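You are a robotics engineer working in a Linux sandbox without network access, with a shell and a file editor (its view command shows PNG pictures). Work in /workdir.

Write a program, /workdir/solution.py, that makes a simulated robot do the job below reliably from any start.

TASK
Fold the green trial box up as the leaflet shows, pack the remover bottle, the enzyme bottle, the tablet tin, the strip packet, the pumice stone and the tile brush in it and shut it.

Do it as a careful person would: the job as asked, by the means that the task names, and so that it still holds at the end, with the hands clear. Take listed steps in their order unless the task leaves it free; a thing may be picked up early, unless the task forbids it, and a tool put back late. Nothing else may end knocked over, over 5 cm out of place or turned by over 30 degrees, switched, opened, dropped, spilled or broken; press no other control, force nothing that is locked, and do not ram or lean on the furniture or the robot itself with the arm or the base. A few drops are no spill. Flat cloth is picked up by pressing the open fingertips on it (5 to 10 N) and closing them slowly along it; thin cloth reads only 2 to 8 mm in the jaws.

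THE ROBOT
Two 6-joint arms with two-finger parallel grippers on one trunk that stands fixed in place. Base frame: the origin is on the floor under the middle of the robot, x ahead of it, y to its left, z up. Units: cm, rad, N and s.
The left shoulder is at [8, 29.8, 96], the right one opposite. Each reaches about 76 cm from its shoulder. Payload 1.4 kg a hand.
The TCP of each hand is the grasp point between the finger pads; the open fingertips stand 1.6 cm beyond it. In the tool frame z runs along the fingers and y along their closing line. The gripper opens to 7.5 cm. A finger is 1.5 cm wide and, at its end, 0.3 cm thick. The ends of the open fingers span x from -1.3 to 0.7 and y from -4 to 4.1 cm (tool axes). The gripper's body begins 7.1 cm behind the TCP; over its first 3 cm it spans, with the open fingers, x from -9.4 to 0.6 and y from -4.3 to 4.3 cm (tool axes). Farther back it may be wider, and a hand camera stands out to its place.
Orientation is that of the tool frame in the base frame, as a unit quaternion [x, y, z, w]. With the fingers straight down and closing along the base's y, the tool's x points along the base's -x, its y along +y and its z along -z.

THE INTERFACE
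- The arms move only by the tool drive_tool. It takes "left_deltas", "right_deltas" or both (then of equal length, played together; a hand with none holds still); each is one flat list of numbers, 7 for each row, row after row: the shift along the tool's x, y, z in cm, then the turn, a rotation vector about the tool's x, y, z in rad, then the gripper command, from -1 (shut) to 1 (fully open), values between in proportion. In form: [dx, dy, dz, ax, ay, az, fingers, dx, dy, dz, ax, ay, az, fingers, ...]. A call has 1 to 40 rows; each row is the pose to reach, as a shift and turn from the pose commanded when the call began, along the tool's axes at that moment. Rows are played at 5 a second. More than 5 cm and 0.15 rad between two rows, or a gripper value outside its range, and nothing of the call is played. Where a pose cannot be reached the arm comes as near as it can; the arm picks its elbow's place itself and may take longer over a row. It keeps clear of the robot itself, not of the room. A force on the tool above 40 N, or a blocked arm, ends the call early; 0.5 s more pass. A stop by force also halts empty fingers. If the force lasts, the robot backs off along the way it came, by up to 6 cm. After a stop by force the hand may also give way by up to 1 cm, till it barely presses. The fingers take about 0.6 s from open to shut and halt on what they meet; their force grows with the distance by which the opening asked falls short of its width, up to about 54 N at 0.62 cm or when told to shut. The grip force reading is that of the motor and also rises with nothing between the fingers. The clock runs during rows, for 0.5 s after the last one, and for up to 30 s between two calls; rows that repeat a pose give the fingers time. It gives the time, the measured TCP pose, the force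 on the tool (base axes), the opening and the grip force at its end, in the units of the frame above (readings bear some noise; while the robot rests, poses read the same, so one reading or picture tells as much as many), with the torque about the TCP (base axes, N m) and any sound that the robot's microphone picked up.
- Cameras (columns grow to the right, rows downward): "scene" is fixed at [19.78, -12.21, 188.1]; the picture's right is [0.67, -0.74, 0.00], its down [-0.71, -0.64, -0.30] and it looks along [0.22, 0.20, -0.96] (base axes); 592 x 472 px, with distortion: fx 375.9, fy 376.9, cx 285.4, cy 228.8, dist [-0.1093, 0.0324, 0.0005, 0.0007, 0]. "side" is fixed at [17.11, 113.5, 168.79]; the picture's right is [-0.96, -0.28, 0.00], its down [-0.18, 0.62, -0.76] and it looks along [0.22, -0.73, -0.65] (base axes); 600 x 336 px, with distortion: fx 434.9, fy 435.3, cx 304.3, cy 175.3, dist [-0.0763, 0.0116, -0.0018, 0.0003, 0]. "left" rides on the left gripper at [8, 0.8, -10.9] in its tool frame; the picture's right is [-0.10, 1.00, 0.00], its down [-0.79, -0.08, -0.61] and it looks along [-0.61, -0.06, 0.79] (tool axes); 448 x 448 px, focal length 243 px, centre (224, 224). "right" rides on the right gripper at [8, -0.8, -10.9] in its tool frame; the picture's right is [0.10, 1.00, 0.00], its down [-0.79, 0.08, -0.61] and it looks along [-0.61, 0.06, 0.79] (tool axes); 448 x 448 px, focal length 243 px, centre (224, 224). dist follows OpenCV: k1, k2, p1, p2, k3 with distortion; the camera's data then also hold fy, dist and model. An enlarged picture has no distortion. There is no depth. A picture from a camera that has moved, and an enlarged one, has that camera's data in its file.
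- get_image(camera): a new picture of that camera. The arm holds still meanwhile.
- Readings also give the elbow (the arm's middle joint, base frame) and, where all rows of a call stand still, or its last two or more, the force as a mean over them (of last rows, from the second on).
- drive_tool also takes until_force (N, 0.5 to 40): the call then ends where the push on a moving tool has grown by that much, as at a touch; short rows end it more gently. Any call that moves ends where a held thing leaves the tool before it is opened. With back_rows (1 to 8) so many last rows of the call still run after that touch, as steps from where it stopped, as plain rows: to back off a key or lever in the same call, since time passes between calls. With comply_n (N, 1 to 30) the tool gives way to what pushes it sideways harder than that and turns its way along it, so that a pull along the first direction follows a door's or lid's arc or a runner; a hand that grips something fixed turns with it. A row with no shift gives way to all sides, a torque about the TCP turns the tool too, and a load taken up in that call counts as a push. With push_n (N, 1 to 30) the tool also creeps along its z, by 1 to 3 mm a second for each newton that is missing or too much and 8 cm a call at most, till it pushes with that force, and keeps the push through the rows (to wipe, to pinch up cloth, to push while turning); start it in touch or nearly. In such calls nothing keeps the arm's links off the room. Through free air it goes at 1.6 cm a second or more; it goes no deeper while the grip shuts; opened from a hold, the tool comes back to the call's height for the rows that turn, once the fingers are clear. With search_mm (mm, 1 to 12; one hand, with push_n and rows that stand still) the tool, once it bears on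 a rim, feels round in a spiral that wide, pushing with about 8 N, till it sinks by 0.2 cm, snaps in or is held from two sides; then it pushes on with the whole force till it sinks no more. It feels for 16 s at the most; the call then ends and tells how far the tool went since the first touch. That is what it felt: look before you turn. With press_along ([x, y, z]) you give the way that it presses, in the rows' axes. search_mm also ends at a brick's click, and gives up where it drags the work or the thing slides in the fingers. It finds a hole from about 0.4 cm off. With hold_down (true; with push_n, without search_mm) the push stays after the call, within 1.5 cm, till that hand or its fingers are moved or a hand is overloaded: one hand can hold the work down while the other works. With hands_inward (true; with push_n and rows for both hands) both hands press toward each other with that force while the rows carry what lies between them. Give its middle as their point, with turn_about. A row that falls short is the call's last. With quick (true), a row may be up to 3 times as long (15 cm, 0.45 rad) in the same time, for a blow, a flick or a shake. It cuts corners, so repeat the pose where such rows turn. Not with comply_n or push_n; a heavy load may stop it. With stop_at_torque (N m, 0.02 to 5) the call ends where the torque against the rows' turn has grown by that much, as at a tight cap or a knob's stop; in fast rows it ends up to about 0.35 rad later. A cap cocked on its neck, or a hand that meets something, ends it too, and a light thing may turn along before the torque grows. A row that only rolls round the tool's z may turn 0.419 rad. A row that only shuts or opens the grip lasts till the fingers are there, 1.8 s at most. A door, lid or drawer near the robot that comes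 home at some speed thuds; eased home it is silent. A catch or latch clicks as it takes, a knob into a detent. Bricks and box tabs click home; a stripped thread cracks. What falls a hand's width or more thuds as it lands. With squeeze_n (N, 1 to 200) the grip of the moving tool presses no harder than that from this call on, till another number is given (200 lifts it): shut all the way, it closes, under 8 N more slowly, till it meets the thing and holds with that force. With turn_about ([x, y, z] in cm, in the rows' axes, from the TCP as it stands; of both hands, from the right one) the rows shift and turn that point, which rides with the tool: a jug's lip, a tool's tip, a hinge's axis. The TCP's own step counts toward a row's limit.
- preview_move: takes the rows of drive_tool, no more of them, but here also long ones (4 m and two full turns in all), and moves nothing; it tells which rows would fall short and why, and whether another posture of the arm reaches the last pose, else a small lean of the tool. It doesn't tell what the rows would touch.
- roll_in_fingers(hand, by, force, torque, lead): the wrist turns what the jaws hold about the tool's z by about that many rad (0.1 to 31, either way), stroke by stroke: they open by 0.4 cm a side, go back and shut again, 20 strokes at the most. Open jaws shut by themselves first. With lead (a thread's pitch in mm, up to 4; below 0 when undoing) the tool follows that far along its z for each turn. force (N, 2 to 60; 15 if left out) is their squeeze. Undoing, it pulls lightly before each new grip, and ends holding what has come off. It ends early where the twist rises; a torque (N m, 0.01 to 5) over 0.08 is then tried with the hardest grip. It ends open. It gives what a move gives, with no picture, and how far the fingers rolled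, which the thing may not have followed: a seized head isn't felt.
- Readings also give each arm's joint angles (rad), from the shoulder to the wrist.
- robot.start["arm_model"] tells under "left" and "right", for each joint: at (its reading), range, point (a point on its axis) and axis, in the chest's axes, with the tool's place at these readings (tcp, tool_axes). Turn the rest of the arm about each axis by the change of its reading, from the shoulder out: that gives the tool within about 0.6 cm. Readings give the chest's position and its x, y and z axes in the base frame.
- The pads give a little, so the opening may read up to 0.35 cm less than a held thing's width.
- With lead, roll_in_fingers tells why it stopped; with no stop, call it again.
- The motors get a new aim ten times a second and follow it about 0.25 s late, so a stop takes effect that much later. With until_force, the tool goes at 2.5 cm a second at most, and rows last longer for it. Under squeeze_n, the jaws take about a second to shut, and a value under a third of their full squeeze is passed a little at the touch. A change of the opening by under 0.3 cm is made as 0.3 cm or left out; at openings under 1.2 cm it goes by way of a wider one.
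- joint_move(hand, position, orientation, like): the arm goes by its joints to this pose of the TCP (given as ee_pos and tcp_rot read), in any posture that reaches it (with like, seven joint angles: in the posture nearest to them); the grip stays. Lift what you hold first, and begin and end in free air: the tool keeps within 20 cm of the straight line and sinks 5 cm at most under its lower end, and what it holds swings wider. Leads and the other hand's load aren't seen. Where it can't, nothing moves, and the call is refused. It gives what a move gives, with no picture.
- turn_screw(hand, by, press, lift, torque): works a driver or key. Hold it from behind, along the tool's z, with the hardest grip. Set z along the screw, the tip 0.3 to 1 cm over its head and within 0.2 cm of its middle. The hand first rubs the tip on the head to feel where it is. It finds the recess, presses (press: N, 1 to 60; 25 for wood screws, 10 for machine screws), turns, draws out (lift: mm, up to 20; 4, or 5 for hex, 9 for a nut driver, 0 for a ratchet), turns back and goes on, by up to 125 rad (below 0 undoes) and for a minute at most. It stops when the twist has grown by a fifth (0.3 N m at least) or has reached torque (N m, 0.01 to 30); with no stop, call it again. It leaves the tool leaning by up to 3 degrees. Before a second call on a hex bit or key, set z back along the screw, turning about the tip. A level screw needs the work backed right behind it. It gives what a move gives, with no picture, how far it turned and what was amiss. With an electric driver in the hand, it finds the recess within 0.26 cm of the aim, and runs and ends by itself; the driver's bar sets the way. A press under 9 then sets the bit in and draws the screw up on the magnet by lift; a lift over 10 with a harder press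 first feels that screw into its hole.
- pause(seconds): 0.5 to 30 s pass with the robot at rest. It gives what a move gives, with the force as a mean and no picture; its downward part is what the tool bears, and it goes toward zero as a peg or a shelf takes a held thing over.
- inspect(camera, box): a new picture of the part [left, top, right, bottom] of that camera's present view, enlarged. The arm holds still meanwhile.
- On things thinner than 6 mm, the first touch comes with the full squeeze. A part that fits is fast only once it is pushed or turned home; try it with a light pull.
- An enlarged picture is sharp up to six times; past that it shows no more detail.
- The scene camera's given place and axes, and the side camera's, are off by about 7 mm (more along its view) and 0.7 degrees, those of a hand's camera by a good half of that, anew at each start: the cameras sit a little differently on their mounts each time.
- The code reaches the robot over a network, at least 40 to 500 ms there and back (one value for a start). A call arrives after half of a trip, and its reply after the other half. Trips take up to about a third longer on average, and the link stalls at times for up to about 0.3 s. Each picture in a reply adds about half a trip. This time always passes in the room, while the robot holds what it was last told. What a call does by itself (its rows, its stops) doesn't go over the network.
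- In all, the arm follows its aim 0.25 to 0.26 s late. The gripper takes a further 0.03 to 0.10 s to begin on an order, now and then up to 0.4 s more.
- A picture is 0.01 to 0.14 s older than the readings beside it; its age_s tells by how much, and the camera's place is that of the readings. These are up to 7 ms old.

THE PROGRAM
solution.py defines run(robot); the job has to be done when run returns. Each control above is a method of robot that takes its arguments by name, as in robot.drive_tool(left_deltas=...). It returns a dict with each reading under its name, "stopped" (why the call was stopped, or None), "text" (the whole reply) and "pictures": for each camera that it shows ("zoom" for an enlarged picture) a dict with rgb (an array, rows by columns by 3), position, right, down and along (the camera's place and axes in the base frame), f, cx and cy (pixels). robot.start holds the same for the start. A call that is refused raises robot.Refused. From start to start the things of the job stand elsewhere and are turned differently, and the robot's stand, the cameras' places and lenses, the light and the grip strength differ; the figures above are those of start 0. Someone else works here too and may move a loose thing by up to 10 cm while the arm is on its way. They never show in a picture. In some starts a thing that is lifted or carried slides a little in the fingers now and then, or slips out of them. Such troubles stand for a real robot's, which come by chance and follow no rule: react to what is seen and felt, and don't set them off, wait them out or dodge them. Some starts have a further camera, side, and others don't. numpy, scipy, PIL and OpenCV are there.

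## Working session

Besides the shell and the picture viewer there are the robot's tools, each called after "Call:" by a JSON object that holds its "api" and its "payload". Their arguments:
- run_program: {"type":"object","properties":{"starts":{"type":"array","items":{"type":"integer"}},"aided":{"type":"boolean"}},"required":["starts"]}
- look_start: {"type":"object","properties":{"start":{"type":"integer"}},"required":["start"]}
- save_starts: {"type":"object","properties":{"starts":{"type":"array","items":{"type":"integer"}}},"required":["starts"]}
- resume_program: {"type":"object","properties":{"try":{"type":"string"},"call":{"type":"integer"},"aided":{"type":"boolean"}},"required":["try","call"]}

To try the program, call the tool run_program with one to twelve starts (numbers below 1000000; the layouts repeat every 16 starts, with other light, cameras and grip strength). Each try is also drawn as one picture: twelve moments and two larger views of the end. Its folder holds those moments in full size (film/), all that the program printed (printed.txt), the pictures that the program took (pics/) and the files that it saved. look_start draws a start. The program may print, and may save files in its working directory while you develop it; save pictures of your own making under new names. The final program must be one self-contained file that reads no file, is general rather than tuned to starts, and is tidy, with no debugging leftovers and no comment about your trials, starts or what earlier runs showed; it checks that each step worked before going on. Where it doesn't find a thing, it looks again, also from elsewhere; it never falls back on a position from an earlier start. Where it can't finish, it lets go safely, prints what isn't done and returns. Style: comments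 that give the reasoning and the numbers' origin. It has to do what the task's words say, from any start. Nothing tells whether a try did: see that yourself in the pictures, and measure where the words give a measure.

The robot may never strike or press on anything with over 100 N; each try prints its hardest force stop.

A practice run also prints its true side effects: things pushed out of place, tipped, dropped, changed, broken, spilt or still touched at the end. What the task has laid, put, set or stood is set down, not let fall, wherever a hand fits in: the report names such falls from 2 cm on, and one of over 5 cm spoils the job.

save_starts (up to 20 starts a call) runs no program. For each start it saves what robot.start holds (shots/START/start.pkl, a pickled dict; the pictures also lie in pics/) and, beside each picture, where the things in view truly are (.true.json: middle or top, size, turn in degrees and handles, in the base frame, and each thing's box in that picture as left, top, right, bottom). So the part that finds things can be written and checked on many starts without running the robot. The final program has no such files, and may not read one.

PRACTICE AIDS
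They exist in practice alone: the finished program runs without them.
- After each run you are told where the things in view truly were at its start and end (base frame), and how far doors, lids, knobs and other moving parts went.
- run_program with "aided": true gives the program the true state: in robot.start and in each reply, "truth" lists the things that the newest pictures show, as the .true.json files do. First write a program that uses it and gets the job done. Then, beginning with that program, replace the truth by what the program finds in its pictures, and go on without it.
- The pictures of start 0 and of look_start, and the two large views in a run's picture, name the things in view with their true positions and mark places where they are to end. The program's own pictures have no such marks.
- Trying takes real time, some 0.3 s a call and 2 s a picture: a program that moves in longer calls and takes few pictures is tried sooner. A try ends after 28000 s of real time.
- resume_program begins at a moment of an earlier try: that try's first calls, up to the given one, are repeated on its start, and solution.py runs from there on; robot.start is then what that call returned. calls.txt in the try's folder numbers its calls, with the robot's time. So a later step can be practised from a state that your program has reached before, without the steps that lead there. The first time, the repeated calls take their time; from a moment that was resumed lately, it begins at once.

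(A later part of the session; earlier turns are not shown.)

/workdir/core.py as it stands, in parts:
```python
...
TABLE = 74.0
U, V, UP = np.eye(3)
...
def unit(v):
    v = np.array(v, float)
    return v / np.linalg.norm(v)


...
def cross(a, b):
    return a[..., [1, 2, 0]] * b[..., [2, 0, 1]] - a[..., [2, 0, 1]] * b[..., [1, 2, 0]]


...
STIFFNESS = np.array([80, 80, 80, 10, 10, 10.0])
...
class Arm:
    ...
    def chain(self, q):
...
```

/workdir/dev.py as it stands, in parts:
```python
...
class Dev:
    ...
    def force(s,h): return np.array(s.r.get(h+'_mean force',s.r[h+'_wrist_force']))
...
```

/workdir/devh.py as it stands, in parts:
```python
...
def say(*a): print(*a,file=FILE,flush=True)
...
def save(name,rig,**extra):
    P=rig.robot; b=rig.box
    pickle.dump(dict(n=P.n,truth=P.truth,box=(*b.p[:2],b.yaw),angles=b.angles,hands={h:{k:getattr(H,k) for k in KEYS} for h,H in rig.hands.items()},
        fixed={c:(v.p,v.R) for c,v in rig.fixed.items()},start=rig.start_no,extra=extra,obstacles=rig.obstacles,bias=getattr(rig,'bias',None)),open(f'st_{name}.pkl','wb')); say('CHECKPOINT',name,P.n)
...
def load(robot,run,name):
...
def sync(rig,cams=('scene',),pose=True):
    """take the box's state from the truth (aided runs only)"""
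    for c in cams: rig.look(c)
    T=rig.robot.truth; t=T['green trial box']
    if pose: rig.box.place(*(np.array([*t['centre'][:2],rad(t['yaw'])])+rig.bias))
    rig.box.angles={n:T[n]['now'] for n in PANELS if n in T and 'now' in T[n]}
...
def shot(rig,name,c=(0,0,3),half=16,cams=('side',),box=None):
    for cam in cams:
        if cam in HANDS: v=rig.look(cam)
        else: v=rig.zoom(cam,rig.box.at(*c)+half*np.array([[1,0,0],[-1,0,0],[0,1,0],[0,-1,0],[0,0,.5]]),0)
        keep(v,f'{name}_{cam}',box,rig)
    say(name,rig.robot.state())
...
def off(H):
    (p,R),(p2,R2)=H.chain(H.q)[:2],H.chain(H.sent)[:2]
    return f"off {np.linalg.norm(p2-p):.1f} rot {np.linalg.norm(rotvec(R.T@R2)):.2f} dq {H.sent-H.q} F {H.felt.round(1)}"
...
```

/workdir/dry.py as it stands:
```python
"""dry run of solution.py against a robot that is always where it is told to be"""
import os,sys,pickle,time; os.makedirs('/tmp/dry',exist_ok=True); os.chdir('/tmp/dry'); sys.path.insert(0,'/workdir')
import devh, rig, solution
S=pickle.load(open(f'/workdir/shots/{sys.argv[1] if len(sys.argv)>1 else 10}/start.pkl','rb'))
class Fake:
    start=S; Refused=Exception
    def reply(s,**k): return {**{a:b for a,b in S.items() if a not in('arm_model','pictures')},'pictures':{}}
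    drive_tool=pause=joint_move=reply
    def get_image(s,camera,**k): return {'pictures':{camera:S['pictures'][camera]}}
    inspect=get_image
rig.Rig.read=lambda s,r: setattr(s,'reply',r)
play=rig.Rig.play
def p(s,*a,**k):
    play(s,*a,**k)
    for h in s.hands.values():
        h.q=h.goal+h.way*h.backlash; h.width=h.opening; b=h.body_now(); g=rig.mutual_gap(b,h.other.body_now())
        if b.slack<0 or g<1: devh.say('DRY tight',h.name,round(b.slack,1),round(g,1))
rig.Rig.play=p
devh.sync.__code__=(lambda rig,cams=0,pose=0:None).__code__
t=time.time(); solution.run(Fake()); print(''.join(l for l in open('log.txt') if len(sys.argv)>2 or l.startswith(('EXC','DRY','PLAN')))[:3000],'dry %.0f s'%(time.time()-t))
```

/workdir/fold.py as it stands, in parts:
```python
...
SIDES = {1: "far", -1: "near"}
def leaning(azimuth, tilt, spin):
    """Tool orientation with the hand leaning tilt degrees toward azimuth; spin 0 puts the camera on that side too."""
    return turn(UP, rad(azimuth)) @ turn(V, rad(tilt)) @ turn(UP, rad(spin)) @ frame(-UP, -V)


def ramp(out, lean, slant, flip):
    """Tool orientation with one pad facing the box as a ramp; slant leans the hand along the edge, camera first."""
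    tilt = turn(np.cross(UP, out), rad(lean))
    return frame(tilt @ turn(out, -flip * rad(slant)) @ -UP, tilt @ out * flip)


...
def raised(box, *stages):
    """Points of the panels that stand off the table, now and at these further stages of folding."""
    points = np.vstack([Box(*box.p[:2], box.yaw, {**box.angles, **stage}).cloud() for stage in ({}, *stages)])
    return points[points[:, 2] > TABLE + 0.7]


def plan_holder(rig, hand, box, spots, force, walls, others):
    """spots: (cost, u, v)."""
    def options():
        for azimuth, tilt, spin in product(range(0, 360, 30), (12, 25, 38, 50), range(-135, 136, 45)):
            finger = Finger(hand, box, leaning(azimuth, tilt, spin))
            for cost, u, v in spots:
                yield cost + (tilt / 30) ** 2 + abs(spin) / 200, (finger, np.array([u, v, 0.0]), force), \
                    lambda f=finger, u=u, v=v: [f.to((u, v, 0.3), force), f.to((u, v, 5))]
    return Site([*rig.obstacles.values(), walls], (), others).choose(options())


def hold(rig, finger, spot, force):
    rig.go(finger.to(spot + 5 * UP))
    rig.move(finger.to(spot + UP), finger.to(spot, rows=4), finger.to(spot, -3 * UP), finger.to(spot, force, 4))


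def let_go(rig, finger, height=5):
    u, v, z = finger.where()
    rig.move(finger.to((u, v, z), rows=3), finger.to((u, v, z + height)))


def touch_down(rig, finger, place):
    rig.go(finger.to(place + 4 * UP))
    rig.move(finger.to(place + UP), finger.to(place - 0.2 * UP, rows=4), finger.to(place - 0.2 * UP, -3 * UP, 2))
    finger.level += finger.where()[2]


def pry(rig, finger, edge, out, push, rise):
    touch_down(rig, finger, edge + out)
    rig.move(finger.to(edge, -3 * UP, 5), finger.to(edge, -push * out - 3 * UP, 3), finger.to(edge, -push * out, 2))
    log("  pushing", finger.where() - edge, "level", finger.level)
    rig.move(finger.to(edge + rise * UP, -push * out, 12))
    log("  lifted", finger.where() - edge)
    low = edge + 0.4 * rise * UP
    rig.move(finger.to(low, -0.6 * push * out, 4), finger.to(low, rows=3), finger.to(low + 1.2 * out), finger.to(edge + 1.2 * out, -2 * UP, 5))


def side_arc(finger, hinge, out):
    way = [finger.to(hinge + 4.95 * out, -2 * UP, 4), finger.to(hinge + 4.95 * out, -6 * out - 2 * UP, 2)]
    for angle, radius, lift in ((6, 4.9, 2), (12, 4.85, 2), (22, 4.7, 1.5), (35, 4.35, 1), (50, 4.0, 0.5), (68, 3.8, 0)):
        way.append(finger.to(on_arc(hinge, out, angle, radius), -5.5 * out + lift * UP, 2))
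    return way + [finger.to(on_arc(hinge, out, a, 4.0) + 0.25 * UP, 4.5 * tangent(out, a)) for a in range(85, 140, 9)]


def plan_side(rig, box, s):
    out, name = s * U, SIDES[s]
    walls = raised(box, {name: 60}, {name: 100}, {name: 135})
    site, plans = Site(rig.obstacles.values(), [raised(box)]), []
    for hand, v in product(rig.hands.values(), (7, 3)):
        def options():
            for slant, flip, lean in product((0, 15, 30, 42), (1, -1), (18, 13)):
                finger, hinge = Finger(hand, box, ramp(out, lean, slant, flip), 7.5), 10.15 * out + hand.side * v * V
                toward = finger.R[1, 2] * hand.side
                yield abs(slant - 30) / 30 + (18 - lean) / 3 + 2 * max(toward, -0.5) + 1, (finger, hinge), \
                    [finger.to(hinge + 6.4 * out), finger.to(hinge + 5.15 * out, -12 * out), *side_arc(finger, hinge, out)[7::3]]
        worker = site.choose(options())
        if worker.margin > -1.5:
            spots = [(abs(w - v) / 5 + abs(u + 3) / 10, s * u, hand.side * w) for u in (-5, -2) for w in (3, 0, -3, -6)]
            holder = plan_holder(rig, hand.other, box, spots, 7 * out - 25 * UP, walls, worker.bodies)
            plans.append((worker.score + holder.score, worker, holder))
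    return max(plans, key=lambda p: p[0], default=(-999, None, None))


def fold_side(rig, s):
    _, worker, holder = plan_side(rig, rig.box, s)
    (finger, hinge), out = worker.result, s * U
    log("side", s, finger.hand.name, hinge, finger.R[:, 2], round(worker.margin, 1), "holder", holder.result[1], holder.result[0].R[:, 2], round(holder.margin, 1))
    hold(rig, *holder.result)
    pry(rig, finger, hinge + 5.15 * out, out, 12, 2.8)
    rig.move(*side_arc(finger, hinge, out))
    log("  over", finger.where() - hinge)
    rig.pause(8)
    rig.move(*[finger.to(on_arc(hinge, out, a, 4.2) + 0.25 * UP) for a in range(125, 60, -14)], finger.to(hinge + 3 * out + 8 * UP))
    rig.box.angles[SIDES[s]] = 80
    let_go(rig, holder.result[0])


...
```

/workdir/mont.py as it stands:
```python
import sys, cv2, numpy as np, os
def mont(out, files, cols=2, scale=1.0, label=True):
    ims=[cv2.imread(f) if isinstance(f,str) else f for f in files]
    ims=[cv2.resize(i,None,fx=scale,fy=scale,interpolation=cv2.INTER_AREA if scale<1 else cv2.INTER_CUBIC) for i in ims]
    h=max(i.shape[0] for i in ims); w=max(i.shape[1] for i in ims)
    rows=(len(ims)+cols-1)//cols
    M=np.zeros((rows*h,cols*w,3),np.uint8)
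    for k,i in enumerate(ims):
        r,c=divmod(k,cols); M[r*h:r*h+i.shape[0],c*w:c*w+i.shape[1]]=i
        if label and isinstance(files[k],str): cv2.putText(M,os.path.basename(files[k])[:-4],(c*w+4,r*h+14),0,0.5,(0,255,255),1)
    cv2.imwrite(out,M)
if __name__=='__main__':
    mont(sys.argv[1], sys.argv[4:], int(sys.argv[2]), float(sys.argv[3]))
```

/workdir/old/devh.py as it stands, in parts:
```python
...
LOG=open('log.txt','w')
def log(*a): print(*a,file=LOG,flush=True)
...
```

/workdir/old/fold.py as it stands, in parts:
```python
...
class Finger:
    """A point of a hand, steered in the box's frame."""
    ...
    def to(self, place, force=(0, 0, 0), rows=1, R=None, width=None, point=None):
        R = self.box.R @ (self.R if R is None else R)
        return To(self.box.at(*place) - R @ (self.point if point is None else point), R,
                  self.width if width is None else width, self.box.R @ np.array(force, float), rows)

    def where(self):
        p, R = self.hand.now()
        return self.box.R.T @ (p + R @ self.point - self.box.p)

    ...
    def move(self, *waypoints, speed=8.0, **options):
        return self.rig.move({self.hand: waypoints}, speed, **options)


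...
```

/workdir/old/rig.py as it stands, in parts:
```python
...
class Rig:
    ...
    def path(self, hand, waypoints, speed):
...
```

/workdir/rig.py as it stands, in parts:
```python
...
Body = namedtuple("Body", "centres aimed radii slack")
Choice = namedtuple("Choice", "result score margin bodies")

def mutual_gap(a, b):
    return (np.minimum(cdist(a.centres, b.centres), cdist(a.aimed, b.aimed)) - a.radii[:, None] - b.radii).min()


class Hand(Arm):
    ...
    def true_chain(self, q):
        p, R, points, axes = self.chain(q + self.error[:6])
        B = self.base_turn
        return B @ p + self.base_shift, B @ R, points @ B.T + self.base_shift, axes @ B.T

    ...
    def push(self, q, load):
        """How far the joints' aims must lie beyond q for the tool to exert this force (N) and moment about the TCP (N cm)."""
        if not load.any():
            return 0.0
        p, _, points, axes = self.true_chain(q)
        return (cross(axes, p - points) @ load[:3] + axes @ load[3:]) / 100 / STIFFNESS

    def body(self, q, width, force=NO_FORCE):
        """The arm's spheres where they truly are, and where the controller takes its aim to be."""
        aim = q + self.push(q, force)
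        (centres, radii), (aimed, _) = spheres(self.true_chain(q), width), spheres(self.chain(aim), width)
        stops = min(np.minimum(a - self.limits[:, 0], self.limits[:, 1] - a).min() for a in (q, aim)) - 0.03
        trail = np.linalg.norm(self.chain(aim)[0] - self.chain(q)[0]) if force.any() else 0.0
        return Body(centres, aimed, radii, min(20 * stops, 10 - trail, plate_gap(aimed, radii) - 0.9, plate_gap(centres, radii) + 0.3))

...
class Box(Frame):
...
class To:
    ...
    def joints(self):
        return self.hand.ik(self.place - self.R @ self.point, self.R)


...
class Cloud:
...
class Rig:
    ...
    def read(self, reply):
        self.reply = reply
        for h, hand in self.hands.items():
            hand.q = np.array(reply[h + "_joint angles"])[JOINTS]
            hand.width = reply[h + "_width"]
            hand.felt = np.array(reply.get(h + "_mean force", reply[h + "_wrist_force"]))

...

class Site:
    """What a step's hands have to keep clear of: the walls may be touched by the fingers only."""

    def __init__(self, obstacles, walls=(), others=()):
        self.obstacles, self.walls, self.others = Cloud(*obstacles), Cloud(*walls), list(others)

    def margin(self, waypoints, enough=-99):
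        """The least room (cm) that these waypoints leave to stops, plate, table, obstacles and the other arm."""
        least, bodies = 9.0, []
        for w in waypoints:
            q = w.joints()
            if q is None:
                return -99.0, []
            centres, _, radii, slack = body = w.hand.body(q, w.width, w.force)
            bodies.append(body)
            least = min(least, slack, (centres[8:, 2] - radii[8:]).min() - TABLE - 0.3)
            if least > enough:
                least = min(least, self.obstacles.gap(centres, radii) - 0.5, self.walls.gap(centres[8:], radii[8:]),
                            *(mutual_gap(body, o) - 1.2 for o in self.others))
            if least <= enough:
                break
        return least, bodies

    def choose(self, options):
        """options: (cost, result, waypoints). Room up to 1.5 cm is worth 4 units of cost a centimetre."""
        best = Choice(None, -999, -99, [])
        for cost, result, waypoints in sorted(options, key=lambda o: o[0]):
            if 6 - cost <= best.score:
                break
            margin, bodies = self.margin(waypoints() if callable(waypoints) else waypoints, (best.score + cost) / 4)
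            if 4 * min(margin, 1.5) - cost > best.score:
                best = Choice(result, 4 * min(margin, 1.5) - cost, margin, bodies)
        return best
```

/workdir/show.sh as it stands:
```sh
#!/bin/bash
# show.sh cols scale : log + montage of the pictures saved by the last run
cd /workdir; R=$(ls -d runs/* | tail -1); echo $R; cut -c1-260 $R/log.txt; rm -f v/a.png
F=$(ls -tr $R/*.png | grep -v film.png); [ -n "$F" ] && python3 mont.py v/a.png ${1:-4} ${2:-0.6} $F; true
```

```bash
cd /workdir && ./show.sh 4 0.7
```

```text
runs/031_start10
level -0.36159064706413346 [-1.61 -0.2   0.  ] off 2.0 rot 0.05 dq [ 0.01  0.03  0.02  0.    0.01 -0.01] F [0. 0. 0.]
dithered [-1.51 -0.18  0.05] off 0.7 rot 0.03 dq [ 0.    0.02  0.   -0.01  0.02 -0.01] F [-1.6 -6.9 11.7]
[-1.5  -0.21  0.  ] off 1.0 rot 0.05 dq [-0.    0.02 -0.01 -0.01  0.04 -0.02] F [-2.7 -1.9  8.2]
[-0.73 -0.31  0.05] off 7.8 rot 0.30 dq [-0.01 -0.01 -0.05 -0.2   0.1  -0.05] F [-8.2 -5.4 11.2]
push [85] far=80 box [39.2, -1.1, 74.1] 7.0 t0
STOP stopped in row 6 (right hand): the arm was blocked (hand on something outside); the commanded pose is now the measured one [] [(np.float64(5.2), np.float64(2.4))]
EXC ['run:14', 'move:249', 'play:227'] Trouble('stopped in row 6 (right hand): the arm was blocked (hand on something outside); the commanded pose is now the measured one')
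```

View /workdir/v/a.png

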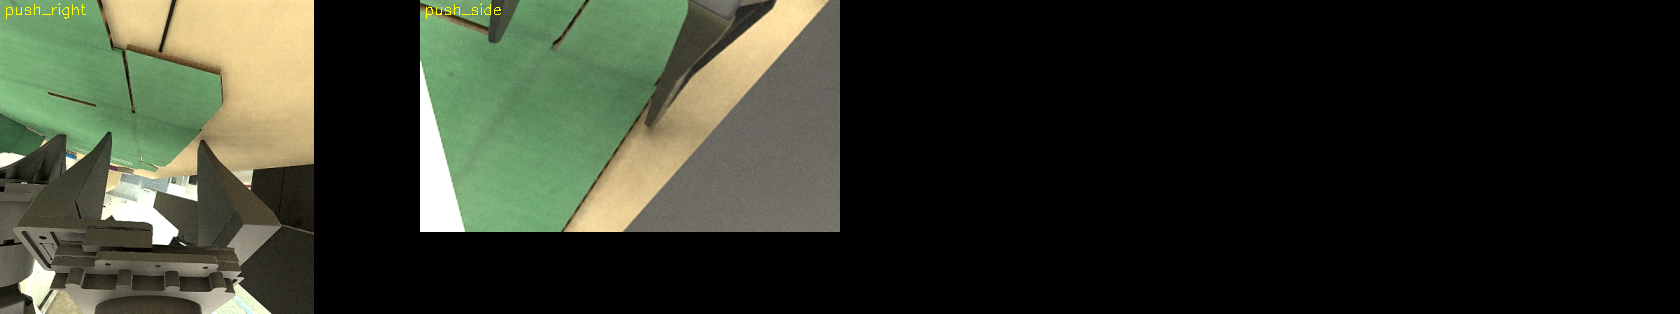

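```bash
cd /workdir && cat > /tmp/t.py <<'E'
import sys,time; sys.path.insert(0,'/workdir')
from devh import *
from fold import *
rig=load(None,'027_start10','down'); H=rig.right
v,_,T,Q=pickle.load(open('/workdir/runs/031_start10/push_right.pkl','rb')); q=Q['right'][0]; print(q,Q['right'][1])
b=H.body(q,7.5); print('cam',v.p); 
for c,r in zip(b.centres,b.radii): print(c-[0,0,74],r,round(c[2]-74-r,1),end=' | ')
p,R,pts,ax=H.true_chain(q); print('\n',p,R,pts-[0,0,74],sep='\n')
im=cv2.imread('/workdir/runs/031_start10/push_right.png'); cv2.imwrite('/workdir/v/b.png',cv2.resize(im[120:280,200:400],None,fx=3,fy=3,interpolation=cv2.INTER_CUBIC))
E
cd /tmp; python3 t.py; cd /workdir; f=$(ls runs/031_start10/film/* | tail -1); python3 -c "
import cv2,mont
a=cv2.imread('$f'); print(a.shape); mont.mont('v/a.png',[cv2.resize(a[60:280,230:480],None,fx=2.4,fy=2.4,interpolation=cv2.INTER_CUBIC),cv2.imread('v/b.png')],2)"
```

```text
[ 0.55  0.29  2.7  -0.38  1.   -1.06] 7.5
cam [ 30.12 -23.14  78.76]
[24.76 -9.85  0.62] 0.7 -0.1 | [ 24.33 -10.81   2.01] 1.0 1.0 | [ 23.67 -12.14   3.44] 1.2 2.2 | [ 23.28 -10.08   5.31] 1.2 4.1 | [32.37 -9.03  2.14] 0.7 1.4 | [32.42 -9.94  3.63] 1.0 2.6 | [ 32.74 -11.17   5.25] 1.2 4.1 | [31.96 -9.15  7.04] 1.2 5.8 | [ 29.49 -24.56   4.83] 2.2 2.6 | [ 28.99 -22.33   6.16] 2.2 4.0 | [ 28.48 -20.1    7.49] 2.2 5.3 | [ 27.98 -17.87   8.82] 2.2 6.6 | [31.39 -7.26 13.25] 1.85 11.4 | [26.22 -7.81 12.22] 1.85 10.4 | [21.06 -8.36 11.18] 1.85 9.3 | [ 32.3  -10.43  10.41] 1.85 8.6 | [ 27.13 -10.98   9.38] 1.85 7.5 | [ 21.96 -11.53   8.34] 1.85 6.5 | [ 33.2  -13.56   7.6 ] 1.85 5.7 | [ 28.03 -14.11   6.57] 1.85 4.7 | [ 22.86 -14.66   5.53] 1.85 3.7 | [ 26.81 -14.24  12.75] 3.95 8.8 | [ 26.58 -16.27  14.94] 3.95 11.0 | [ 26.36 -18.3   17.14] 3.95 13.2 | [ 29.33 -16.27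  18.81] 3.95 14.9 | [ 26.29 -18.08  21.06] 3.95 17.1 | [ 23.26 -19.89  23.31] 3.95 19.4 | [ 23.26 -19.89  23.31] 5.55 17.8 | [ 21.92 -20.68  27.22] 5.55 21.7 | [ 20.58 -21.46  31.12] 5.55 25.6 | [ 19.24 -22.24  35.03] 5.55 29.5 | [ 17.9  -23.02  38.94] 5.55 33.4 | [ 16.56 -23.81  42.85] 5.55 37.3 | [ 15.22 -24.59  46.76] 5.55 41.2 | 

[28.53 -9.99 75.83]
[[ 0.21 -0.98  0.07]
 [-0.73 -0.1   0.68]
 [-0.65 -0.19 -0.73]]
[[  6.96 -29.74  17.41]
 [  8.59 -28.73  21.54]
 [ 15.22 -24.59  46.76]
 [ 23.26 -19.89  23.31]
 [ 29.33 -16.27  18.81]
 [ 26.65 -15.66  14.28]]
(400, 640, 3)
```

View /workdir/v/a.png

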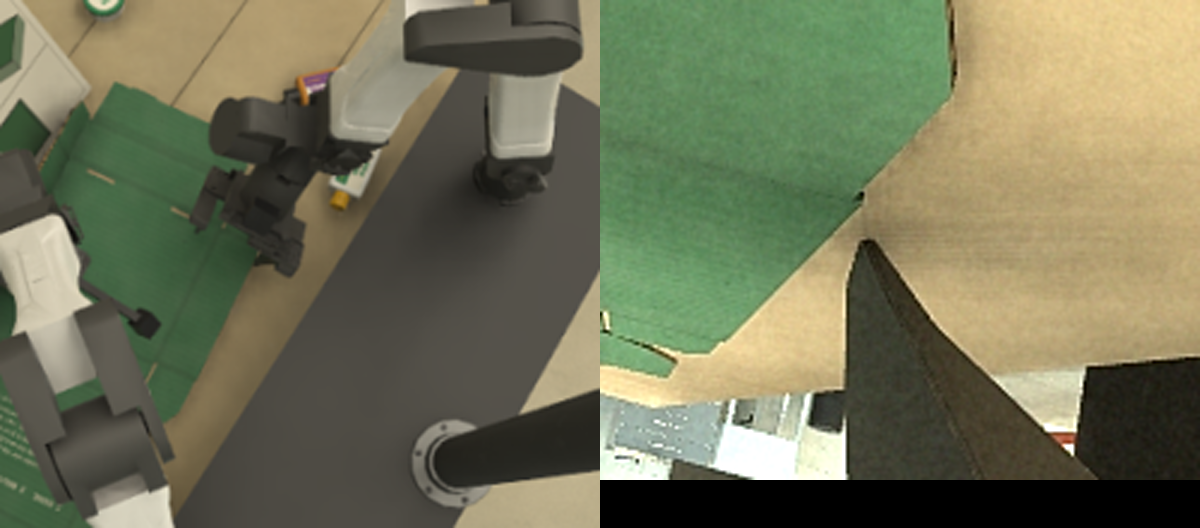

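```bash
cd /workdir && cat > solution.py <<'E'
import sys; sys.path.insert(0,'/workdir')
from devh import *
from fold import *
@guard
def run(robot):
    rig=load(robot,'027_start10','down'); H=rig.right; core.LOG[0]=lambda *a:None
    f=Finger(H,rig.box,rig.extra['finger'][0],7.5); f.level=rig.extra['finger'][1]
    def t(tag,*w,**k):
        try: rig.move(*w,**k); say(tag,'ok',f.where(),off(H)); return True
        except Trouble as e: say(tag,'STOPPED',str(e)[:80],f.where()); return False
    p=f.where()
    for P,N in ((6,12),(8,14),(10,16),(12,18)):
        F=np.array([P,0,-N])
        t(f'{P} press',f.to(p,F*UP,2),f.to(p,F,3)) and t('  rest4',f.to(p,F,2)) and t('  rest14',f.to(p,F,12)) and t('  more',f.to(p,F*1.05,4)) and t('  up',f.to(p+.2*UP,F,4))
        t('  off',f.to(f.where(),-3*UP,4)); p=f.where()
E
python3 dry.py | tail -3
```

```text
DRY tight left -2.1 7.7
DRY tight left -2.1 7.7
 dry 0 s
```

Call:
{"api": "resume_program", "payload": {"try": "027_start10", "call": 80}}

```text
start 10: the program ran to its end; ended at 264 s after 20 calls; force stops 0; side effects: trial box is still touched; picture: runs/032_start10/film.png
truly, at the start (base frame, cm): green trial box middle [35.3, -3.2, 74.1], turned -3.0 degrees; remover bottle middle [20.6, -25.1, 75.1], turned 98.0 degrees; green trial box inside top [35.3, -3.0, 74.3], turned -3.0 degrees; enzyme bottle middle [29.5, -32.4, 75.1], turned 48.0 degrees; tablet tin middle [58.4, -28.1, 75.1], turned 80.0 degrees; strip packet middle [35.9, 50.6, 75.0], turned 174.0 degrees; pumice stone middle [30.2, 43.3, 75.1], turned 57.0 degrees; tile brush middle [49.2, 33.8, 75.1], turned 117.0 degrees; green trial box front wall middle [34.6, -15.0, 74.1], turned to -0.0 degrees (shut 90.0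, open 0.0); green trial box wall top middle [34.4, -18.0, 74.1], turned to -0.0 degrees (shut 90.0, open 0.0); green trial box left front ear middle [21.8, -14.1, 74.1], turned to -0.0 degrees (shut 90.0, open 0.0); green trial box inner wall middle [34.3, -20.9, 74.1], turned to -0.0 degrees (shut 90.0, open 0.0); green trial box left side middle [22.5, -2.4, 74.1], turned to 0.0 degrees (shut 90.0, open 0.0); green trial box right front ear middle [47.4, -15.6, 74.1], turned to -0.0 degrees (shut 90.0, open 0.0); green trial box right side middle [48.1, -3.9, 74.1], turned to 0.0 degrees (shut 90.0, open 0.0); green trial box back wall middle [36.0, 8.6, 74.1], turned to -0.0 degrees (shut 90.0, open 0.0)
truly, at the end (base frame, cm): green trial box middle [39.1, -1.1, 74.1], turned 7.0 degrees; remover bottle middle [20.6, -25.1, 75.1], turned 98.0 degrees; green trial box inside top [39.1, -1.0, 74.3], turned 7.0 degrees; enzyme bottle middle [29.5, -32.4, 75.1], turned 48.0 degrees; tablet tin middle [58.4, -28.1, 75.1], turned 80.0 degrees; strip packet middle [35.9, 50.6, 75.0], turned 174.0 degrees; pumice stone middle [30.2, 43.3, 75.1], turned 57.0 degrees; tile brush middle [49.2, 33.8, 75.1], turned 117.0 degrees; green trial box left front ear middle [27.9, -14.4, 74.2], turned to 0.1 degrees (shut 90.0, open 0.0); green trial box back wall middle [37.6, 10.6, 74.1], turned to 0.1 degrees (shut 90.0, open 0.0); green trial box left side middle [26.4, -2.8, 74.2], turned to 0.2 degrees (shut 90.0, open 0.0); green trial box right back ear middle [48.2, 11.9, 76.7], turned to -1.1 degrees (shut 90.0, open 0.0); green trial box right side middle [49.6, 0.2, 76.8], turned to 80.1 degrees (shut 90.0, open 0.0); green trial box front wall middle [40.7, -12.9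, 74.2], turned to 0.1 degrees (shut 90.0, open 0.0); green trial box wall top middle [41.0, -15.8, 74.2], turned to 0.0 degrees (shut 90.0, open 0.0); green trial box left back ear middle [24.9, 8.9, 74.2], turned to 0.2 degrees (shut 90.0, open 0.0)
truly, parts that move: green trial box front wall turns from 90 (shut) to 0 (open) degrees: -0 at the start, -0 to 0.1 on the way, 0.1 at the end; green trial box wall top turns from 90 (shut) to 0 (open) degrees: -0 at the start, -0 to -0 on the way, 0 at the end; green trial box left front ear turns from 90 (shut) to 0 (open) degrees: -0 at the start, -0 to 0.1 on the way, 0.1 at the end; green trial box inner wall turns from 90 (shut) to 0 (open) degrees: -0 at the start, -0 to -0 on the way, 0 at the end; green trial box left side turns from 90 (shut) to 0 (open) degrees: 0 at the start, 0 to 0.2 on the way, 0.2 at the end; green trial box right front ear turns from 90 (shut) to 0 (open) degrees: -0 at the start, -1.1 to -0 on the way, -1.1 at the end; green trial box right side turns from 90 (shut) to 0 (open) degrees: 0 at the start, 0 to 80.2 on the way, 80.1 at the end; green trial box back wall turns from 90 (shut) to 0 (open) degrees: -0 at the start, -0.1 to 0.1 on the way, 0.1 at the end
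```

```bash
cd /workdir && ./show.sh 4 0.7
```

```text
runs/032_start10
6 press ok [-16.66  -7.46  -0.05] off 2.9 rot 0.16 dq [-0.   -0.01  0.   -0.05  0.14 -0.03] F [-3.7  0.2  6.8]
  rest4 ok [-16.61  -7.47  -0.07] off 2.3 rot 0.12 dq [-0.    0.03 -0.   -0.04  0.11 -0.03] F [-5.1 -3.3 16.3]
  rest14 ok [-16.6   -7.45  -0.06] off 2.4 rot 0.12 dq [-0.    0.05 -0.01 -0.03  0.11 -0.03] F [-5.4 -7.6 22.3]
  more ok [-16.55  -7.43  -0.04] off 2.5 rot 0.12 dq [-0.01  0.05 -0.01 -0.03  0.12 -0.03] F [-6.5 -6.9 21.4]
  up ok [-16.31  -7.7   -0.03] off 2.5 rot 0.11 dq [-0.01 -0.01 -0.02 -0.02  0.09 -0.03] F [-3.3  0.4  2.4]
  off ok [-16.52  -7.44   0.03] off 1.2 rot 0.05 dq [-0.    0.03 -0.01  0.03  0.03 -0.03] F [-1.8 -2.2  8.2]
8 press ok [-16.28  -7.78  -0.05] off 4.1 rot 0.20 dq [-0.01 -0.   -0.   -0.08  0.16 -0.04] F [-5.2  1.2  5.7]
  rest4 ok [-16.25  -7.78  -0.09] off 3.5 rot 0.16 dq [-0.01  0.05 -0.02 -0.08  0.14 -0.04] F [-8.  -5.2 21.7]
  rest14 ok [-16.18  -7.74  -0.09] off 3.8 rot 0.17 dq [-0.01  0.04 -0.03 -0.07  0.14 -0.05] F [-9.9 -8.5 25.6]
  more ok [-16.18  -7.79  -0.1 ] off 3.7 rot 0.18 dq [-0.01  0.03 -0.02 -0.07  0.15 -0.05] F [-7.7 -6.6 21.6]
  up ok [-16.13  -7.73   0.01] off 3.6 rot 0.18 dq [-0.01 -0.01 -0.01 -0.05  0.14 -0.05] F [-4.7  0.2  4.6]
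  off ok [-16.35  -7.54   0.04] off 1.2 rot 0.04 dq [-0.01  0.03 -0.01  0.02  0.01 -0.03] F [-1.6 -2.   7.1]
10 press ok [-16.    -7.88  -0.02] off 5.3 rot 0.26 dq [-0.01 -0.   -0.01 -0.1   0.2  -0.06] F [-7.2  0.2  8.7]
  rest4 ok [-16.01  -7.93  -0.11] off 4.6 rot 0.21 dq [-0.01  0.05 -0.04 -0.08  0.17 -0.06] F [-11.   -7.8  26.6]
  rest14 ok [-15.98  -7.91  -0.09] off 4.8 rot 0.22 dq [-0.01  0.05 -0.04 -0.1   0.17 -0.06] F [-10.4  -7.5  23.9]
  more ok [-15.95  -7.91  -0.1 ] off 4.3 rot 0.22 dq [-0.01  0.05 -0.   -0.12  0.18 -0.06] F [-8.8 -7.1 26. ]
  up ok [-15.87  -7.91  -0.  ] off 4.7 rot 0.22 dq [-0.02 -0.01 -0.01 -0.08  0.16 -0.06] F [-6.1 -0.   7.3]
  off ok [-16.31  -7.62   0.03] off 1.2 rot 0.04 dq [-0.01  0.03 -0.01  0.02  0.02 -0.03] F [-1.8 -1.3  6.9]
12 press STOPPED a pose was out of reach [-16.48  -7.75  -0.07]
  off STOPPED a pose was out of reach [-16.56  -7.69  -0.07]
```

```bash
cd /workdir && cat > /tmp/t.py <<'E'
import sys,time; sys.path.insert(0,'/workdir')
from devh import *
from fold import *
rig=load(None,'026_start10','moved')
for s,bx,h,v,lean,slant in ((1,(35.8,-3,-.058),'right',-7,13,30),(1,(45,-3,0),'right',-7,13,30),(-1,(39.8,-.8,.116),'right',-7,13,42),(-1,(39.8,-.8,.116),'right',-7,13,20),(-1,(39.8,8,.116),'right',-7,13,30),(-1,(39.8,8,.116),'right',-3,13,30),(-1,(39.8,14,.116),'right',-7,13,30),(-1,(39.8,-8,-.116),'left',7,13,30),(-1,(39.8,-8,-.116),'left',7,13,10),(-1,(45,0,0),'right',-7,13,30),(-1,(50,0,0),'right',-7,18,30)):
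    box=Box(*bx); H=rig.hands[h]; out=s*U
    f=Finger(H,box,ramp(out,lean,slant,s*H.side),7.5); e=15.3*out+v*V
    w=f.to(e,-12*out); q=w.joints(); p,R,pts,ax=H.true_chain(q); J=(cross(ax,w.place-pts)@box.R).T
    C=J@np.diag(1/STIFFNESS/100)@J.T; K=np.linalg.inv(C)
    print(s,bx,h,v,slant,'q',q,'dq',H.push(q,w.force),'Ku',K[0],'Kz',K[2],'F2',K@J[:,1]*.027,'soft',unit(C[0])*-s,'slack %.1f'%H.body(q,7.5,w.force).slack)
E
cd /tmp; python3 t.py
```

```text
1 (35.8, -3, -0.058) right -7 30 q [ 0.32  0.93  1.33  0.86  1.01 -1.14] dq [ 0.03  0.03  0.05  0.29 -0.08  0.06] Ku [ 1.32  0.05 -0.89] Kz [-0.89 -0.92  3.87] F2 [ 0.37  0.73 -4.08] soft [-0.96 -0.1  -0.25] slack 0.4Traceback (most recent call last):
  File "/tmp/t.py", line 8, in <module>
    w=f.to(e,-12*out); q=w.joints(); p,R,pts,ax=H.true_chain(q); J=(cross(ax,w.place-pts)@box.R).T
                                                ~~~~~~~~~~~~^^^
  File "/workdir/rig.py", line 40, in true_chain
    p, R, points, axes = self.chain(q + self.error[:6])
                                    ~~^~~~~~~~~~~~~~~~
TypeError: unsupported operand type(s) for +: 'NoneType' and 'float'
```

```bash
cd /tmp && sed -i 's/q=w.joints(); p,R/q=w.joints()\n    if q is None: print(s,bx,"no ik"); continue\n    p,R/' t.py && python3 t.py
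```

```text
1 (35.8, -3, -0.058) right -7 30 q [ 0.32  0.93  1.33  0.86  1.01 -1.14] dq [ 0.03  0.03  0.05  0.29 -0.08  0.06] Ku [ 1.32  0.05 -0.89] Kz [-0.89 -0.92  3.87] F2 [ 0.37  0.73 -4.08] soft [-0.96 -0.1  -0.25] slack 0.4
1 (45, -3, 0) no ik
-1 (39.8, -0.8, 0.116) right -7 42 q [ 0.56  0.29  2.69 -0.39  1.01 -1.07] dq [-0.03 -0.03 -0.06 -0.26  0.13 -0.07] Ku [ 1.77  1.49 -3.62] Kz [ -3.62 -11.3   21.56] F2 [ 1.08  4.53 -9.5 ] soft [0.96 0.15 0.24] slack -1.0
-1 (39.8, -0.8, 0.116) right -7 20 q [ 0.8   0.28  2.5  -0.05  1.43 -0.91] dq [-0.03 -0.02 -0.05 -0.24  0.14 -0.06] Ku [ 1.97  0.04 -2.95] Kz [-2.95 -3.42 16.29] F2 [ 1.13  1.41 -8.6 ] soft [0.92 0.3  0.23] slack -0.0
-1 (39.8, 8, 0.116) right -7 30 q [ 0.92  0.41  2.35 -0.17  1.35 -0.78] dq [-0.04 -0.02 -0.05 -0.21  0.17 -0.06] Ku [ 1.86  0.4  -2.22] Kz [-2.22 -4.84 12.18] F2 [ 1.03  2.56 -7.7 ] soft [0.92 0.27 0.28] slack 0.5
-1 (39.8, 8, 0.116) right -3 30 q [ 1.    0.49  2.22 -0.13  1.39 -0.71] dq [-0.05 -0.02 -0.04 -0.19  0.18 -0.06] Ku [ 1.82  0.34 -1.81] Kz [-1.81 -4.18  9.92] F2 [ 0.93  2.4  -6.96] soft [0.92 0.26 0.28] slack 0.9
-1 (39.8, 14, 0.116) right -7 30 q [ 1.02  0.54  2.13 -0.09  1.4  -0.69] dq [-0.05 -0.02 -0.04 -0.18  0.18 -0.06] Ku [ 1.78  0.33 -1.64] Kz [-1.64 -3.77  8.71] F2 [ 0.89  2.27 -6.51] soft [0.93 0.24 0.28] slack 0.9
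-1 (39.8, -8, -0.116) left 7 30 q [ 0.94  0.42  2.35 -0.21  1.36 -0.77] dq [-0.04 -0.02 -0.05 -0.2   0.17 -0.06] Ku [ 1.87 -0.4  -2.18] Kz [-2.18  4.99 12.38] F2 [ 1.01 -2.62 -7.79] soft [ 0.92 -0.28  0.27] slack 0.6
-1 (39.8, -8, -0.116) left 7 10 q [ 1.06  0.56  2.03  0.24  1.63 -0.68] dq [-0.04 -0.02 -0.04 -0.18  0.17 -0.06] Ku [ 1.88  0.26 -1.24] Kz [-1.24  1.06  7.57] F2 [ 0.6  -0.31 -5.71] soft [ 0.93 -0.31  0.2 ] slack 1.9
-1 (45, 0, 0) right -7 30 q [ 0.68  0.37  2.42 -0.17  1.3  -0.89] dq [-0.03 -0.02 -0.05 -0.23  0.15 -0.06] Ku [ 1.86  0.48 -2.63] Kz [-2.63 -5.11 13.79] F2 [ 1.12  2.56 -8.13] soft [0.93 0.25 0.27] slack -0.3
-1 (50, 0, 0) right -7 30 q [ 0.62  0.44  2.32 -0.18  1.31 -0.98] dq [-0.03 -0.03 -0.06 -0.24  0.14 -0.07] Ku [ 2.24  0.84 -3.36] Kz [-3.36 -4.22 11.6 ] F2 [ 1.73  2.34 -7.59] soft [0.92 0.2  0.34] slack -0.6
```

```bash
cd /workdir && python3 - <<'E'
s=open('rig.py').read()
s=s.replace('''    def body(self, q, width, force''','''    def hardness(self, q):
        """Upright stiffness at the TCP (N/cm): the higher, the more the joints' friction upsets a light touch."""
        p, _, points, axes = self.true_chain(q)
        J = cross(axes, p - points).T
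        return np.linalg.inv(J / (100 * STIFFNESS) @ J.T)[2, 2]

    def body(self, q, width, force''')
s=s.replace("20 * stops, 10 - trail,","20 * stops,").replace("        trail = np.linalg.norm(self.chain(aim)[0] - self.chain(q)[0]) if force.any() else 0.0\n","")
open('rig.py','w').write(s)
s=open('fold.py').read()
i,j=s.index("    for hand, v in product(rig.hands.values(), (7, 3)):"),s.index("        worker = site.choose")
s=s[:i]+'''    for hand, v in product(rig.hands.values(), (7, 2, -3, -7)):
        def options():
            for slant, flip, lean in product((0, 15, 30), (1, -1), (18, 12)):
                finger, hinge = Finger(hand, box, ramp(out, lean, slant, flip), 7.5), 10.15 * out + hand.side * v * V
                q = finger.to(hinge + 5.15 * out).joints()
                if q is not None:
                    yield hand.hardness(q) / 3 + (18 - lean) / 4 + 2 * finger.R[1, 2] * hand.side + 1, (finger, hinge), \\
                        [finger.to(hinge + 6.2 * out), finger.to(hinge + 5.15 * out, -12 * out), *side_arc(finger, hinge, out)[7::3]]
'''+s[j:]
s=s.replace("            holder = plan_holder(rig, hand.other","            log('PLAN', hand.name, v, worker.result[0].R[:, 2], round(worker.score, 1), round(worker.margin, 1))\n            holder = plan_holder(rig, hand.other")
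s=s.replace("            plans.append((worker.score","            log('PLAN   ', holder.result and holder.result[1], round(holder.score, 1), round(holder.margin, 1))\n            plans.append((worker.score")
open('fold.py','w').write(s)
E
cat > solution.py <<'E'
import sys; sys.path.insert(0,'/workdir')
from devh import *
from fold import *
@guard
def run(robot):
    rig=load(robot,'026_start10','moved'); s=-1; out=s*U
    _, worker, holder = plan_side(rig, rig.box, s)
E
python3 dry.py
```

```text
PLAN left 7 [ 0.21  0.   -0.98] -4.3 0.2
PLAN    [ 5. -6.  0.] -4.3 -0.1
PLAN left 2 [ 0.21  0.   -0.98] -1.5 0.7
PLAN    [ 5. -6.  0.] -7.6 -1.2
PLAN left -3 [ 0.2  -0.26 -0.94] 1.2 1.3
PLAN    [ 5. -6.  0.] -10.2 -1.5
PLAN left -7 [ 0.2  -0.26 -0.94] 2.4 1.8
PLAN    [ 5. -6.  0.] -15.9 -3.3
PLAN right 7 [ 0.21  0.   -0.98] -0.8 1.2
PLAN    [5. 6. 0.] -5.6 -0.2
PLAN right 2 [ 0.21  0.   -0.98] -2.8 0.6
PLAN    [5. 6. 0.] -7.6 -1.2
PLAN right -3 [ 0.21  0.   -0.98] -4.9 -0.1
PLAN    [5. 6. 0.] -9.4 -1.6
PLAN right -7 [ 0.21  0.   -0.98] -6.6 -0.6
PLAN    [5. 6. 0.] -11.5 -2.0
 dry 14 s
```

```bash
cd /workdir && python3 - <<'E'
s=open('rig.py').read()
s=s[:s.index("class Site:")]+'''class Site:
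    """What a step's hands have to keep clear of: the walls may be touched by the fingers only."""

    def __init__(self, obstacles, walls=(), other=None):
        self.obstacles, self.walls, self.other = Cloud(*obstacles), Cloud(*walls), other

    def rate(self, cost, result, waypoints):
        """The least room (cm) that these waypoints leave to stops, plate, table and obstacles, and what that is worth."""
        least, bodies = 9.0, []
        for w in waypoints:
            q = w.joints()
            if q is None:
                return NO_CHOICE
            centres, _, radii, slack = body = w.hand.body(q, w.width, w.force)
            least = min(least, slack, (centres[8:, 2] - radii[8:]).min() - TABLE - 0.3)
            if least > -1.5:
                least = min(least, self.obstacles.gap(centres, radii) - 0.5, self.walls.gap(centres[8:], radii[8:]),
                            mutual_gap(body, self.other) - ARM_GAP if self.other else 9)
            if least <= -1.5:
                return NO_CHOICE
            bodies.append(body)
        swept = Body(*(np.concatenate(part) for part in list(zip(*bodies))[:3]), least)
        return Choice(result, worth(least) - cost, least, swept)

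    def rank(self, options):
        """options: (cost, result, waypoints)."""
        return sorted((c for c in (self.rate(*o) for o in options) if c.result is not None), key=lambda c: -c.score)

    def choose(self, options):
        best = NO_CHOICE
        for option in sorted(options, key=lambda o: o[0]):
            if -option[0] <= best.score:
                break
            best = max(best, self.rate(*option), key=lambda c: c.score)
        return best


def worth(margin):
    return -2 * max(1.5 - margin, 0) - 8 * max(-margin, 0)


def pair(firsts, seconds, cost=lambda a, b: 0):
    """The best two choices, one of each ranked list, that keep clear of each other."""
    best = NO_CHOICE
    for a in firsts:
        for b in seconds:
            if a.score + b.score <= best.score:
                break
            score = a.score + b.score - cost(a.result, b.result)
            if score > best.score:
                gap = mutual_gap(a.swept, b.swept) - ARM_GAP
                if gap > -1 and score + worth(gap) > best.score:
                    best = Choice((a.result, b.result), score + worth(gap), min(a.margin, b.margin, gap), None)
    return best
'''
s=s.replace('''"result score margin bodies")''','''"result score margin swept")
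NO_CHOICE = Choice(None, -99, -99, None)
ARM_GAP = 1.2''')
open('rig.py','w').write(s)
s=open('fold.py').read()
i,j=s.index("def plan_holder"),s.index("def hold(")
s=s[:i]+'''def holders(rig, hand, box, spots, force, walls):
    """Ranked ways for this hand to press the box down at one of the spots."""
    def options():
        for azimuth, tilt, spin in product(range(0, 360, 45), (15, 30, 45), (-100, -50, 0, 50, 100)):
            finger = Finger(hand, box, leaning(azimuth, tilt, spin))
            for u, v in spots:
                yield (tilt / 40) ** 2 + abs(spin) / 300, (finger, np.array([u, v, 0.0]), force), [finger.to((u, v, 0.3), force)]
    return Site([*rig.obstacles.values(), walls]).rank(options())


'''+s[j:]
i,j=s.index("def plan_side"),s.index("    pry(rig, finger, hinge + 5.15")
s=s[:i]+'''def side_workers(rig, hand, box, s):
    out = s * U

    def options():
        for v, slant, flip, lean in product((7, 3.5, 0, -3.5, -7), (0, 15, 30, 42), (1, -1), (18, 12)):
            finger, hinge = Finger(hand, box, ramp(out, lean, slant, flip), 7.5), 10.15 * out + v * V
            q = finger.to(hinge + 5.15 * out).joints()
            if q is not None:
                yield hand.hardness(q) / 3 + (18 - lean) / 6, (finger, hinge), \\
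                    [finger.to(hinge + 6.2 * out), finger.to(hinge + 5.15 * out, -12 * out), *side_arc(finger, hinge, out)[7::3]]
    return Site(rig.obstacles.values(), [raised(box)]).rank(options())


def plan_side(rig, box, s):
    name, best = SIDES[s], NO_CHOICE
    walls = raised(box, {name: 60}, {name: 100}, {name: 135})
    for hand in rig.hands.values():
        workers = side_workers(rig, hand, box, s)
        if workers:
            spots = [(-s * u, -hand.side * v) for u in (2, 6) for v in (6, 2, -2)]
            best = max(best, pair(workers, holders(rig, hand.other, box, spots, 7 * s * U - 24 * UP, walls),
                                  lambda worker, holder: abs(worker[1][1] - holder[1][1]) / 6), key=lambda c: c.score)
            log('PLAN', hand.name, len(workers), round(best.score, 1), round(best.margin, 1), best.result and [(r[1], r[0].R[:, 2]) for r in best.result])
    return best


def fold_side(rig, s):
    (finger, hinge), holder = plan_side(rig, rig.box, s).result
    out = s * U
    hold(rig, *holder)
'''+s[j:]
s=s.replace("let_go(rig, holder.result[0])","let_go(rig, holder[0])")
open('fold.py','w').write(s)
E
cat > solution.py <<'E'
import sys; sys.path.insert(0,'/workdir')
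from devh import *
from fold import *
@guard
def run(robot):
    rig=load(robot,'026_start10','moved'); s=-1; out=s*U
    for b in (rig.box,Box(40.3,-6,-.15,{'far':80}),Box(40.3,0,.3,{'far':80}),Box(40.3,0,-.3,{'far':80})): plan_side(rig, b, s)
    plan_side(rig,Box(35.8,-3,-.058),1)
E
python3 dry.py
```

```text
PLAN left 40 -10.1 0.2 [(array([-10.15,   7.  ,   0.  ]), array([ 0.2 , -0.26, -0.94])), (array([ 2., -6.,  0.]), array([ 0.35,  0.35, -0.87]))]
PLAN right 38 -9.2 1.1 [(array([-10.15,  -7.  ,  -0.  ]), array([ 0.21,  0.  , -0.98])), (array([6., 6., 0.]), array([ 0.35, -0.35, -0.87]))]
PLAN left 36 -7.8 0.6 [(array([-10.15,   7.  ,   0.  ]), array([ 0.31,  0.  , -0.95])), (array([ 6., -6.,  0.]), array([ 0.35,  0.35, -0.87]))]
PLAN right 40 -7.8 0.6 [(array([-10.15,   7.  ,   0.  ]), array([ 0.31,  0.  , -0.95])), (array([ 6., -6.,  0.]), array([ 0.35,  0.35, -0.87]))]
PLAN left 40 -9.3 0.5 [(array([-10.15,   3.5 ,   0.  ]), array([ 0.18, -0.5 , -0.85])), (array([ 2., -6.,  0.]), array([ 0.35,  0.35, -0.87]))]
PLAN right 37 -7.5 1.2 [(array([-10.15,  -7.  ,  -0.  ]), array([ 0.31,  0.  , -0.95])), (array([6., 6., 0.]), array([ 0.35, -0.35, -0.87]))]
PLAN left 36 -8.0 1.2 [(array([-10.15,   7.  ,   0.  ]), array([ 0.31,  0.  , -0.95])), (array([ 6., -6.,  0.]), array([ 0.35,  0.35, -0.87]))]
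PLAN right 40 -8.0 1.2 [(array([-10.15,   7.  ,   0.  ]), array([ 0.31,  0.  , -0.95])), (array([ 6., -6.,  0.]), array([ 0.35,  0.35, -0.87]))]
PLAN left 15 -6.5 0.3 [(array([10.15,  3.5 ,  0.  ]), array([-0.18, -0.5 , -0.85])), (array([-2., -6.,  0.]), array([ 0.18,  0.18, -0.97]))]
PLAN right 26 -4.8 1.3 [(array([10.15, -7.  ,  0.  ]), array([-0.18,  0.5 , -0.85])), (array([-2.,  2.,  0.]), array([ 0.18, -0.18, -0.97]))]
 dry 9 s
```

```bash
cd /workdir && python3 - <<'E'
s=open('fold.py').read()
i,j=s.index("def pry("),s.index("    low = edge + 0.4")
s=s[:i]+'''def pry(rig, finger, edge, out, push, rise):
    touch_down(rig, finger, edge + 0.8 * out)
    log("  down", finger.where() - edge, "level", round(finger.level, 2))
    rig.move(finger.to(edge, -0.3 * push * out - 2 * UP, 3), finger.to(edge, -push * out - 2 * UP, 3), rest=1)
    log("  pushing", finger.where() - edge)
    for k in (1, 2, 3):
        rig.move(finger.to(edge + rise * k / 3 * UP, -push * out, 4), rest=0)
        log("  lifted", finger.where() - edge, finger.hand.felt.round(0))
'''+s[j:]
open('fold.py','w').write(s)
E
cat > solution.py <<'E'
import sys; sys.path.insert(0,'/workdir')
from devh import *
from fold import *
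@guard
def run(robot):
    rig=load(robot,'026_start10','moved')
    fold_side(rig,-1); sync(rig); shot(rig,'near',cams=('side','scene'))
    save('sides',rig)
E
python3 dry.py | grep -v PLAN
```

```text
 dry 2 s
```

Call:
{"api": "resume_program", "payload": {"try": "026_start10", "call": 76, "aided": true}}

```text
start 10: the program ran to its end; ended at 213 s after 2 calls; force stops 0; side effects: trial box is still touched; picture: runs/033_start10/film.png
truly, at the start (base frame, cm): green trial box middle [35.3, -3.2, 74.1], turned -3.0 degrees; remover bottle middle [20.6, -25.1, 75.1], turned 98.0 degrees; green trial box inside top [35.3, -3.0, 74.3], turned -3.0 degrees; enzyme bottle middle [29.5, -32.4, 75.1], turned 48.0 degrees; tablet tin middle [58.4, -28.1, 75.1], turned 80.0 degrees; strip packet middle [35.9, 50.6, 75.0], turned 174.0 degrees; pumice stone middle [30.2, 43.3, 75.1], turned 57.0 degrees; tile brush middle [49.2, 33.8, 75.1], turned 117.0 degrees; green trial box front wall middle [34.6, -15.0, 74.1], turned to -0.0 degrees (shut 90.0, open 0.0); green trial box wall top middle [34.4, -18.0, 74.1], turned to -0.0 degrees (shut 90.0, open 0.0); green trial box left front ear middle [21.8, -14.1, 74.1], turned to -0.0 degrees (shut 90.0, open 0.0); green trial box inner wall middle [34.3, -20.9, 74.1], turned to -0.0 degrees (shut 90.0, open 0.0); green trial box left side middle [22.5, -2.4, 74.1], turned to 0.0 degrees (shut 90.0, open 0.0); green trial box right front ear middle [47.4, -15.6, 74.1], turned to -0.0 degrees (shut 90.0, open 0.0); green trial box right side middle [48.1, -3.9, 74.1], turned to 0.0 degrees (shut 90.0, open 0.0); green trial box back wall middle [36.0, 8.6, 74.1], turned to -0.0 degrees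 (shut 90.0, open 0.0)
truly, at the end (base frame, cm): green trial box middle [39.2, -1.1, 74.1], turned 7.0 degrees; remover bottle middle [20.6, -25.1, 75.1], turned 98.0 degrees; green trial box inside top [39.2, -0.9, 74.3], turned 7.0 degrees; enzyme bottle middle [29.5, -32.4, 75.1], turned 48.0 degrees; tablet tin middle [58.4, -28.1, 75.1], turned 80.0 degrees; strip packet middle [35.9, 50.6, 75.0], turned 174.0 degrees; pumice stone middle [30.2, 43.3, 75.1], turned 57.0 degrees; tile brush middle [49.2, 33.8, 75.1], turned 117.0 degrees; green trial box right back ear middle [48.3, 11.9, 76.7], turned to -1.1 degrees (shut 90.0, open 0.0); green trial box back wall middle [37.7, 10.6, 74.2], turned to 0.1 degrees (shut 90.0, open 0.0); green trial box right side middle [49.7, 0.2, 76.8], turned to 80.1 degrees (shut 90.0, open 0.0); green trial box lid middle [36.2, 21.8, 74.2], turned to -0.1 degrees (shut 90.0, open 0.0); green trial box right lid wing middle [47.9, 23.7, 74.2], turned to 0.0 degrees (shut 90.0, open 0.0); leaflet middle [62.3, 3.6, 87.3], turned -89.0 degrees; green trial box right front ear middle [51.3, -11.4, 76.8], turned to -1.1 degrees (shut 90.0, open 0.0); green trial box left back ear middle [25.0, 8.9, 74.2], turned to 0.1 degrees (shut 90.0, open 0.0)
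truly, parts that move: green trial box front wall turns from 90 (shut) to 0 (open) degrees: -0 at the start, -0 to -0 on the way, -0 at the end; green trial box wall top turns from 90 (shut) to 0 (open) degrees: -0 at the start, -0 to -0 on the way, -0 at the end; green trial box left front ear turns from 90 (shut) to 0 (open) degrees: -0 at the start, -0 to 0.1 on the way, 0.1 at the end; green trial box inner wall turns from 90 (shut) to 0 (open) degrees: -0 at the start, -0 to -0 on the way, 0 at the end; green trial box left side turns from 90 (shut) to 0 (open) degrees: 0 at the start, 0 to 0 on the way, 0 at the end; green trial box right front ear turns from 90 (shut) to 0 (open) degrees: -0 at the start, -1.1 to -0 on the way, -1.1 at the end; green trial box right side turns from 90 (shut) to 0 (open) degrees: 0 at the start, 0 to 80.2 on the way, 80.1 at the end; green trial box back wall turns from 90 (shut) to 0 (open) degrees: -0 at the start, -0.1 to 0.1 on the way, 0.1 at the end
```

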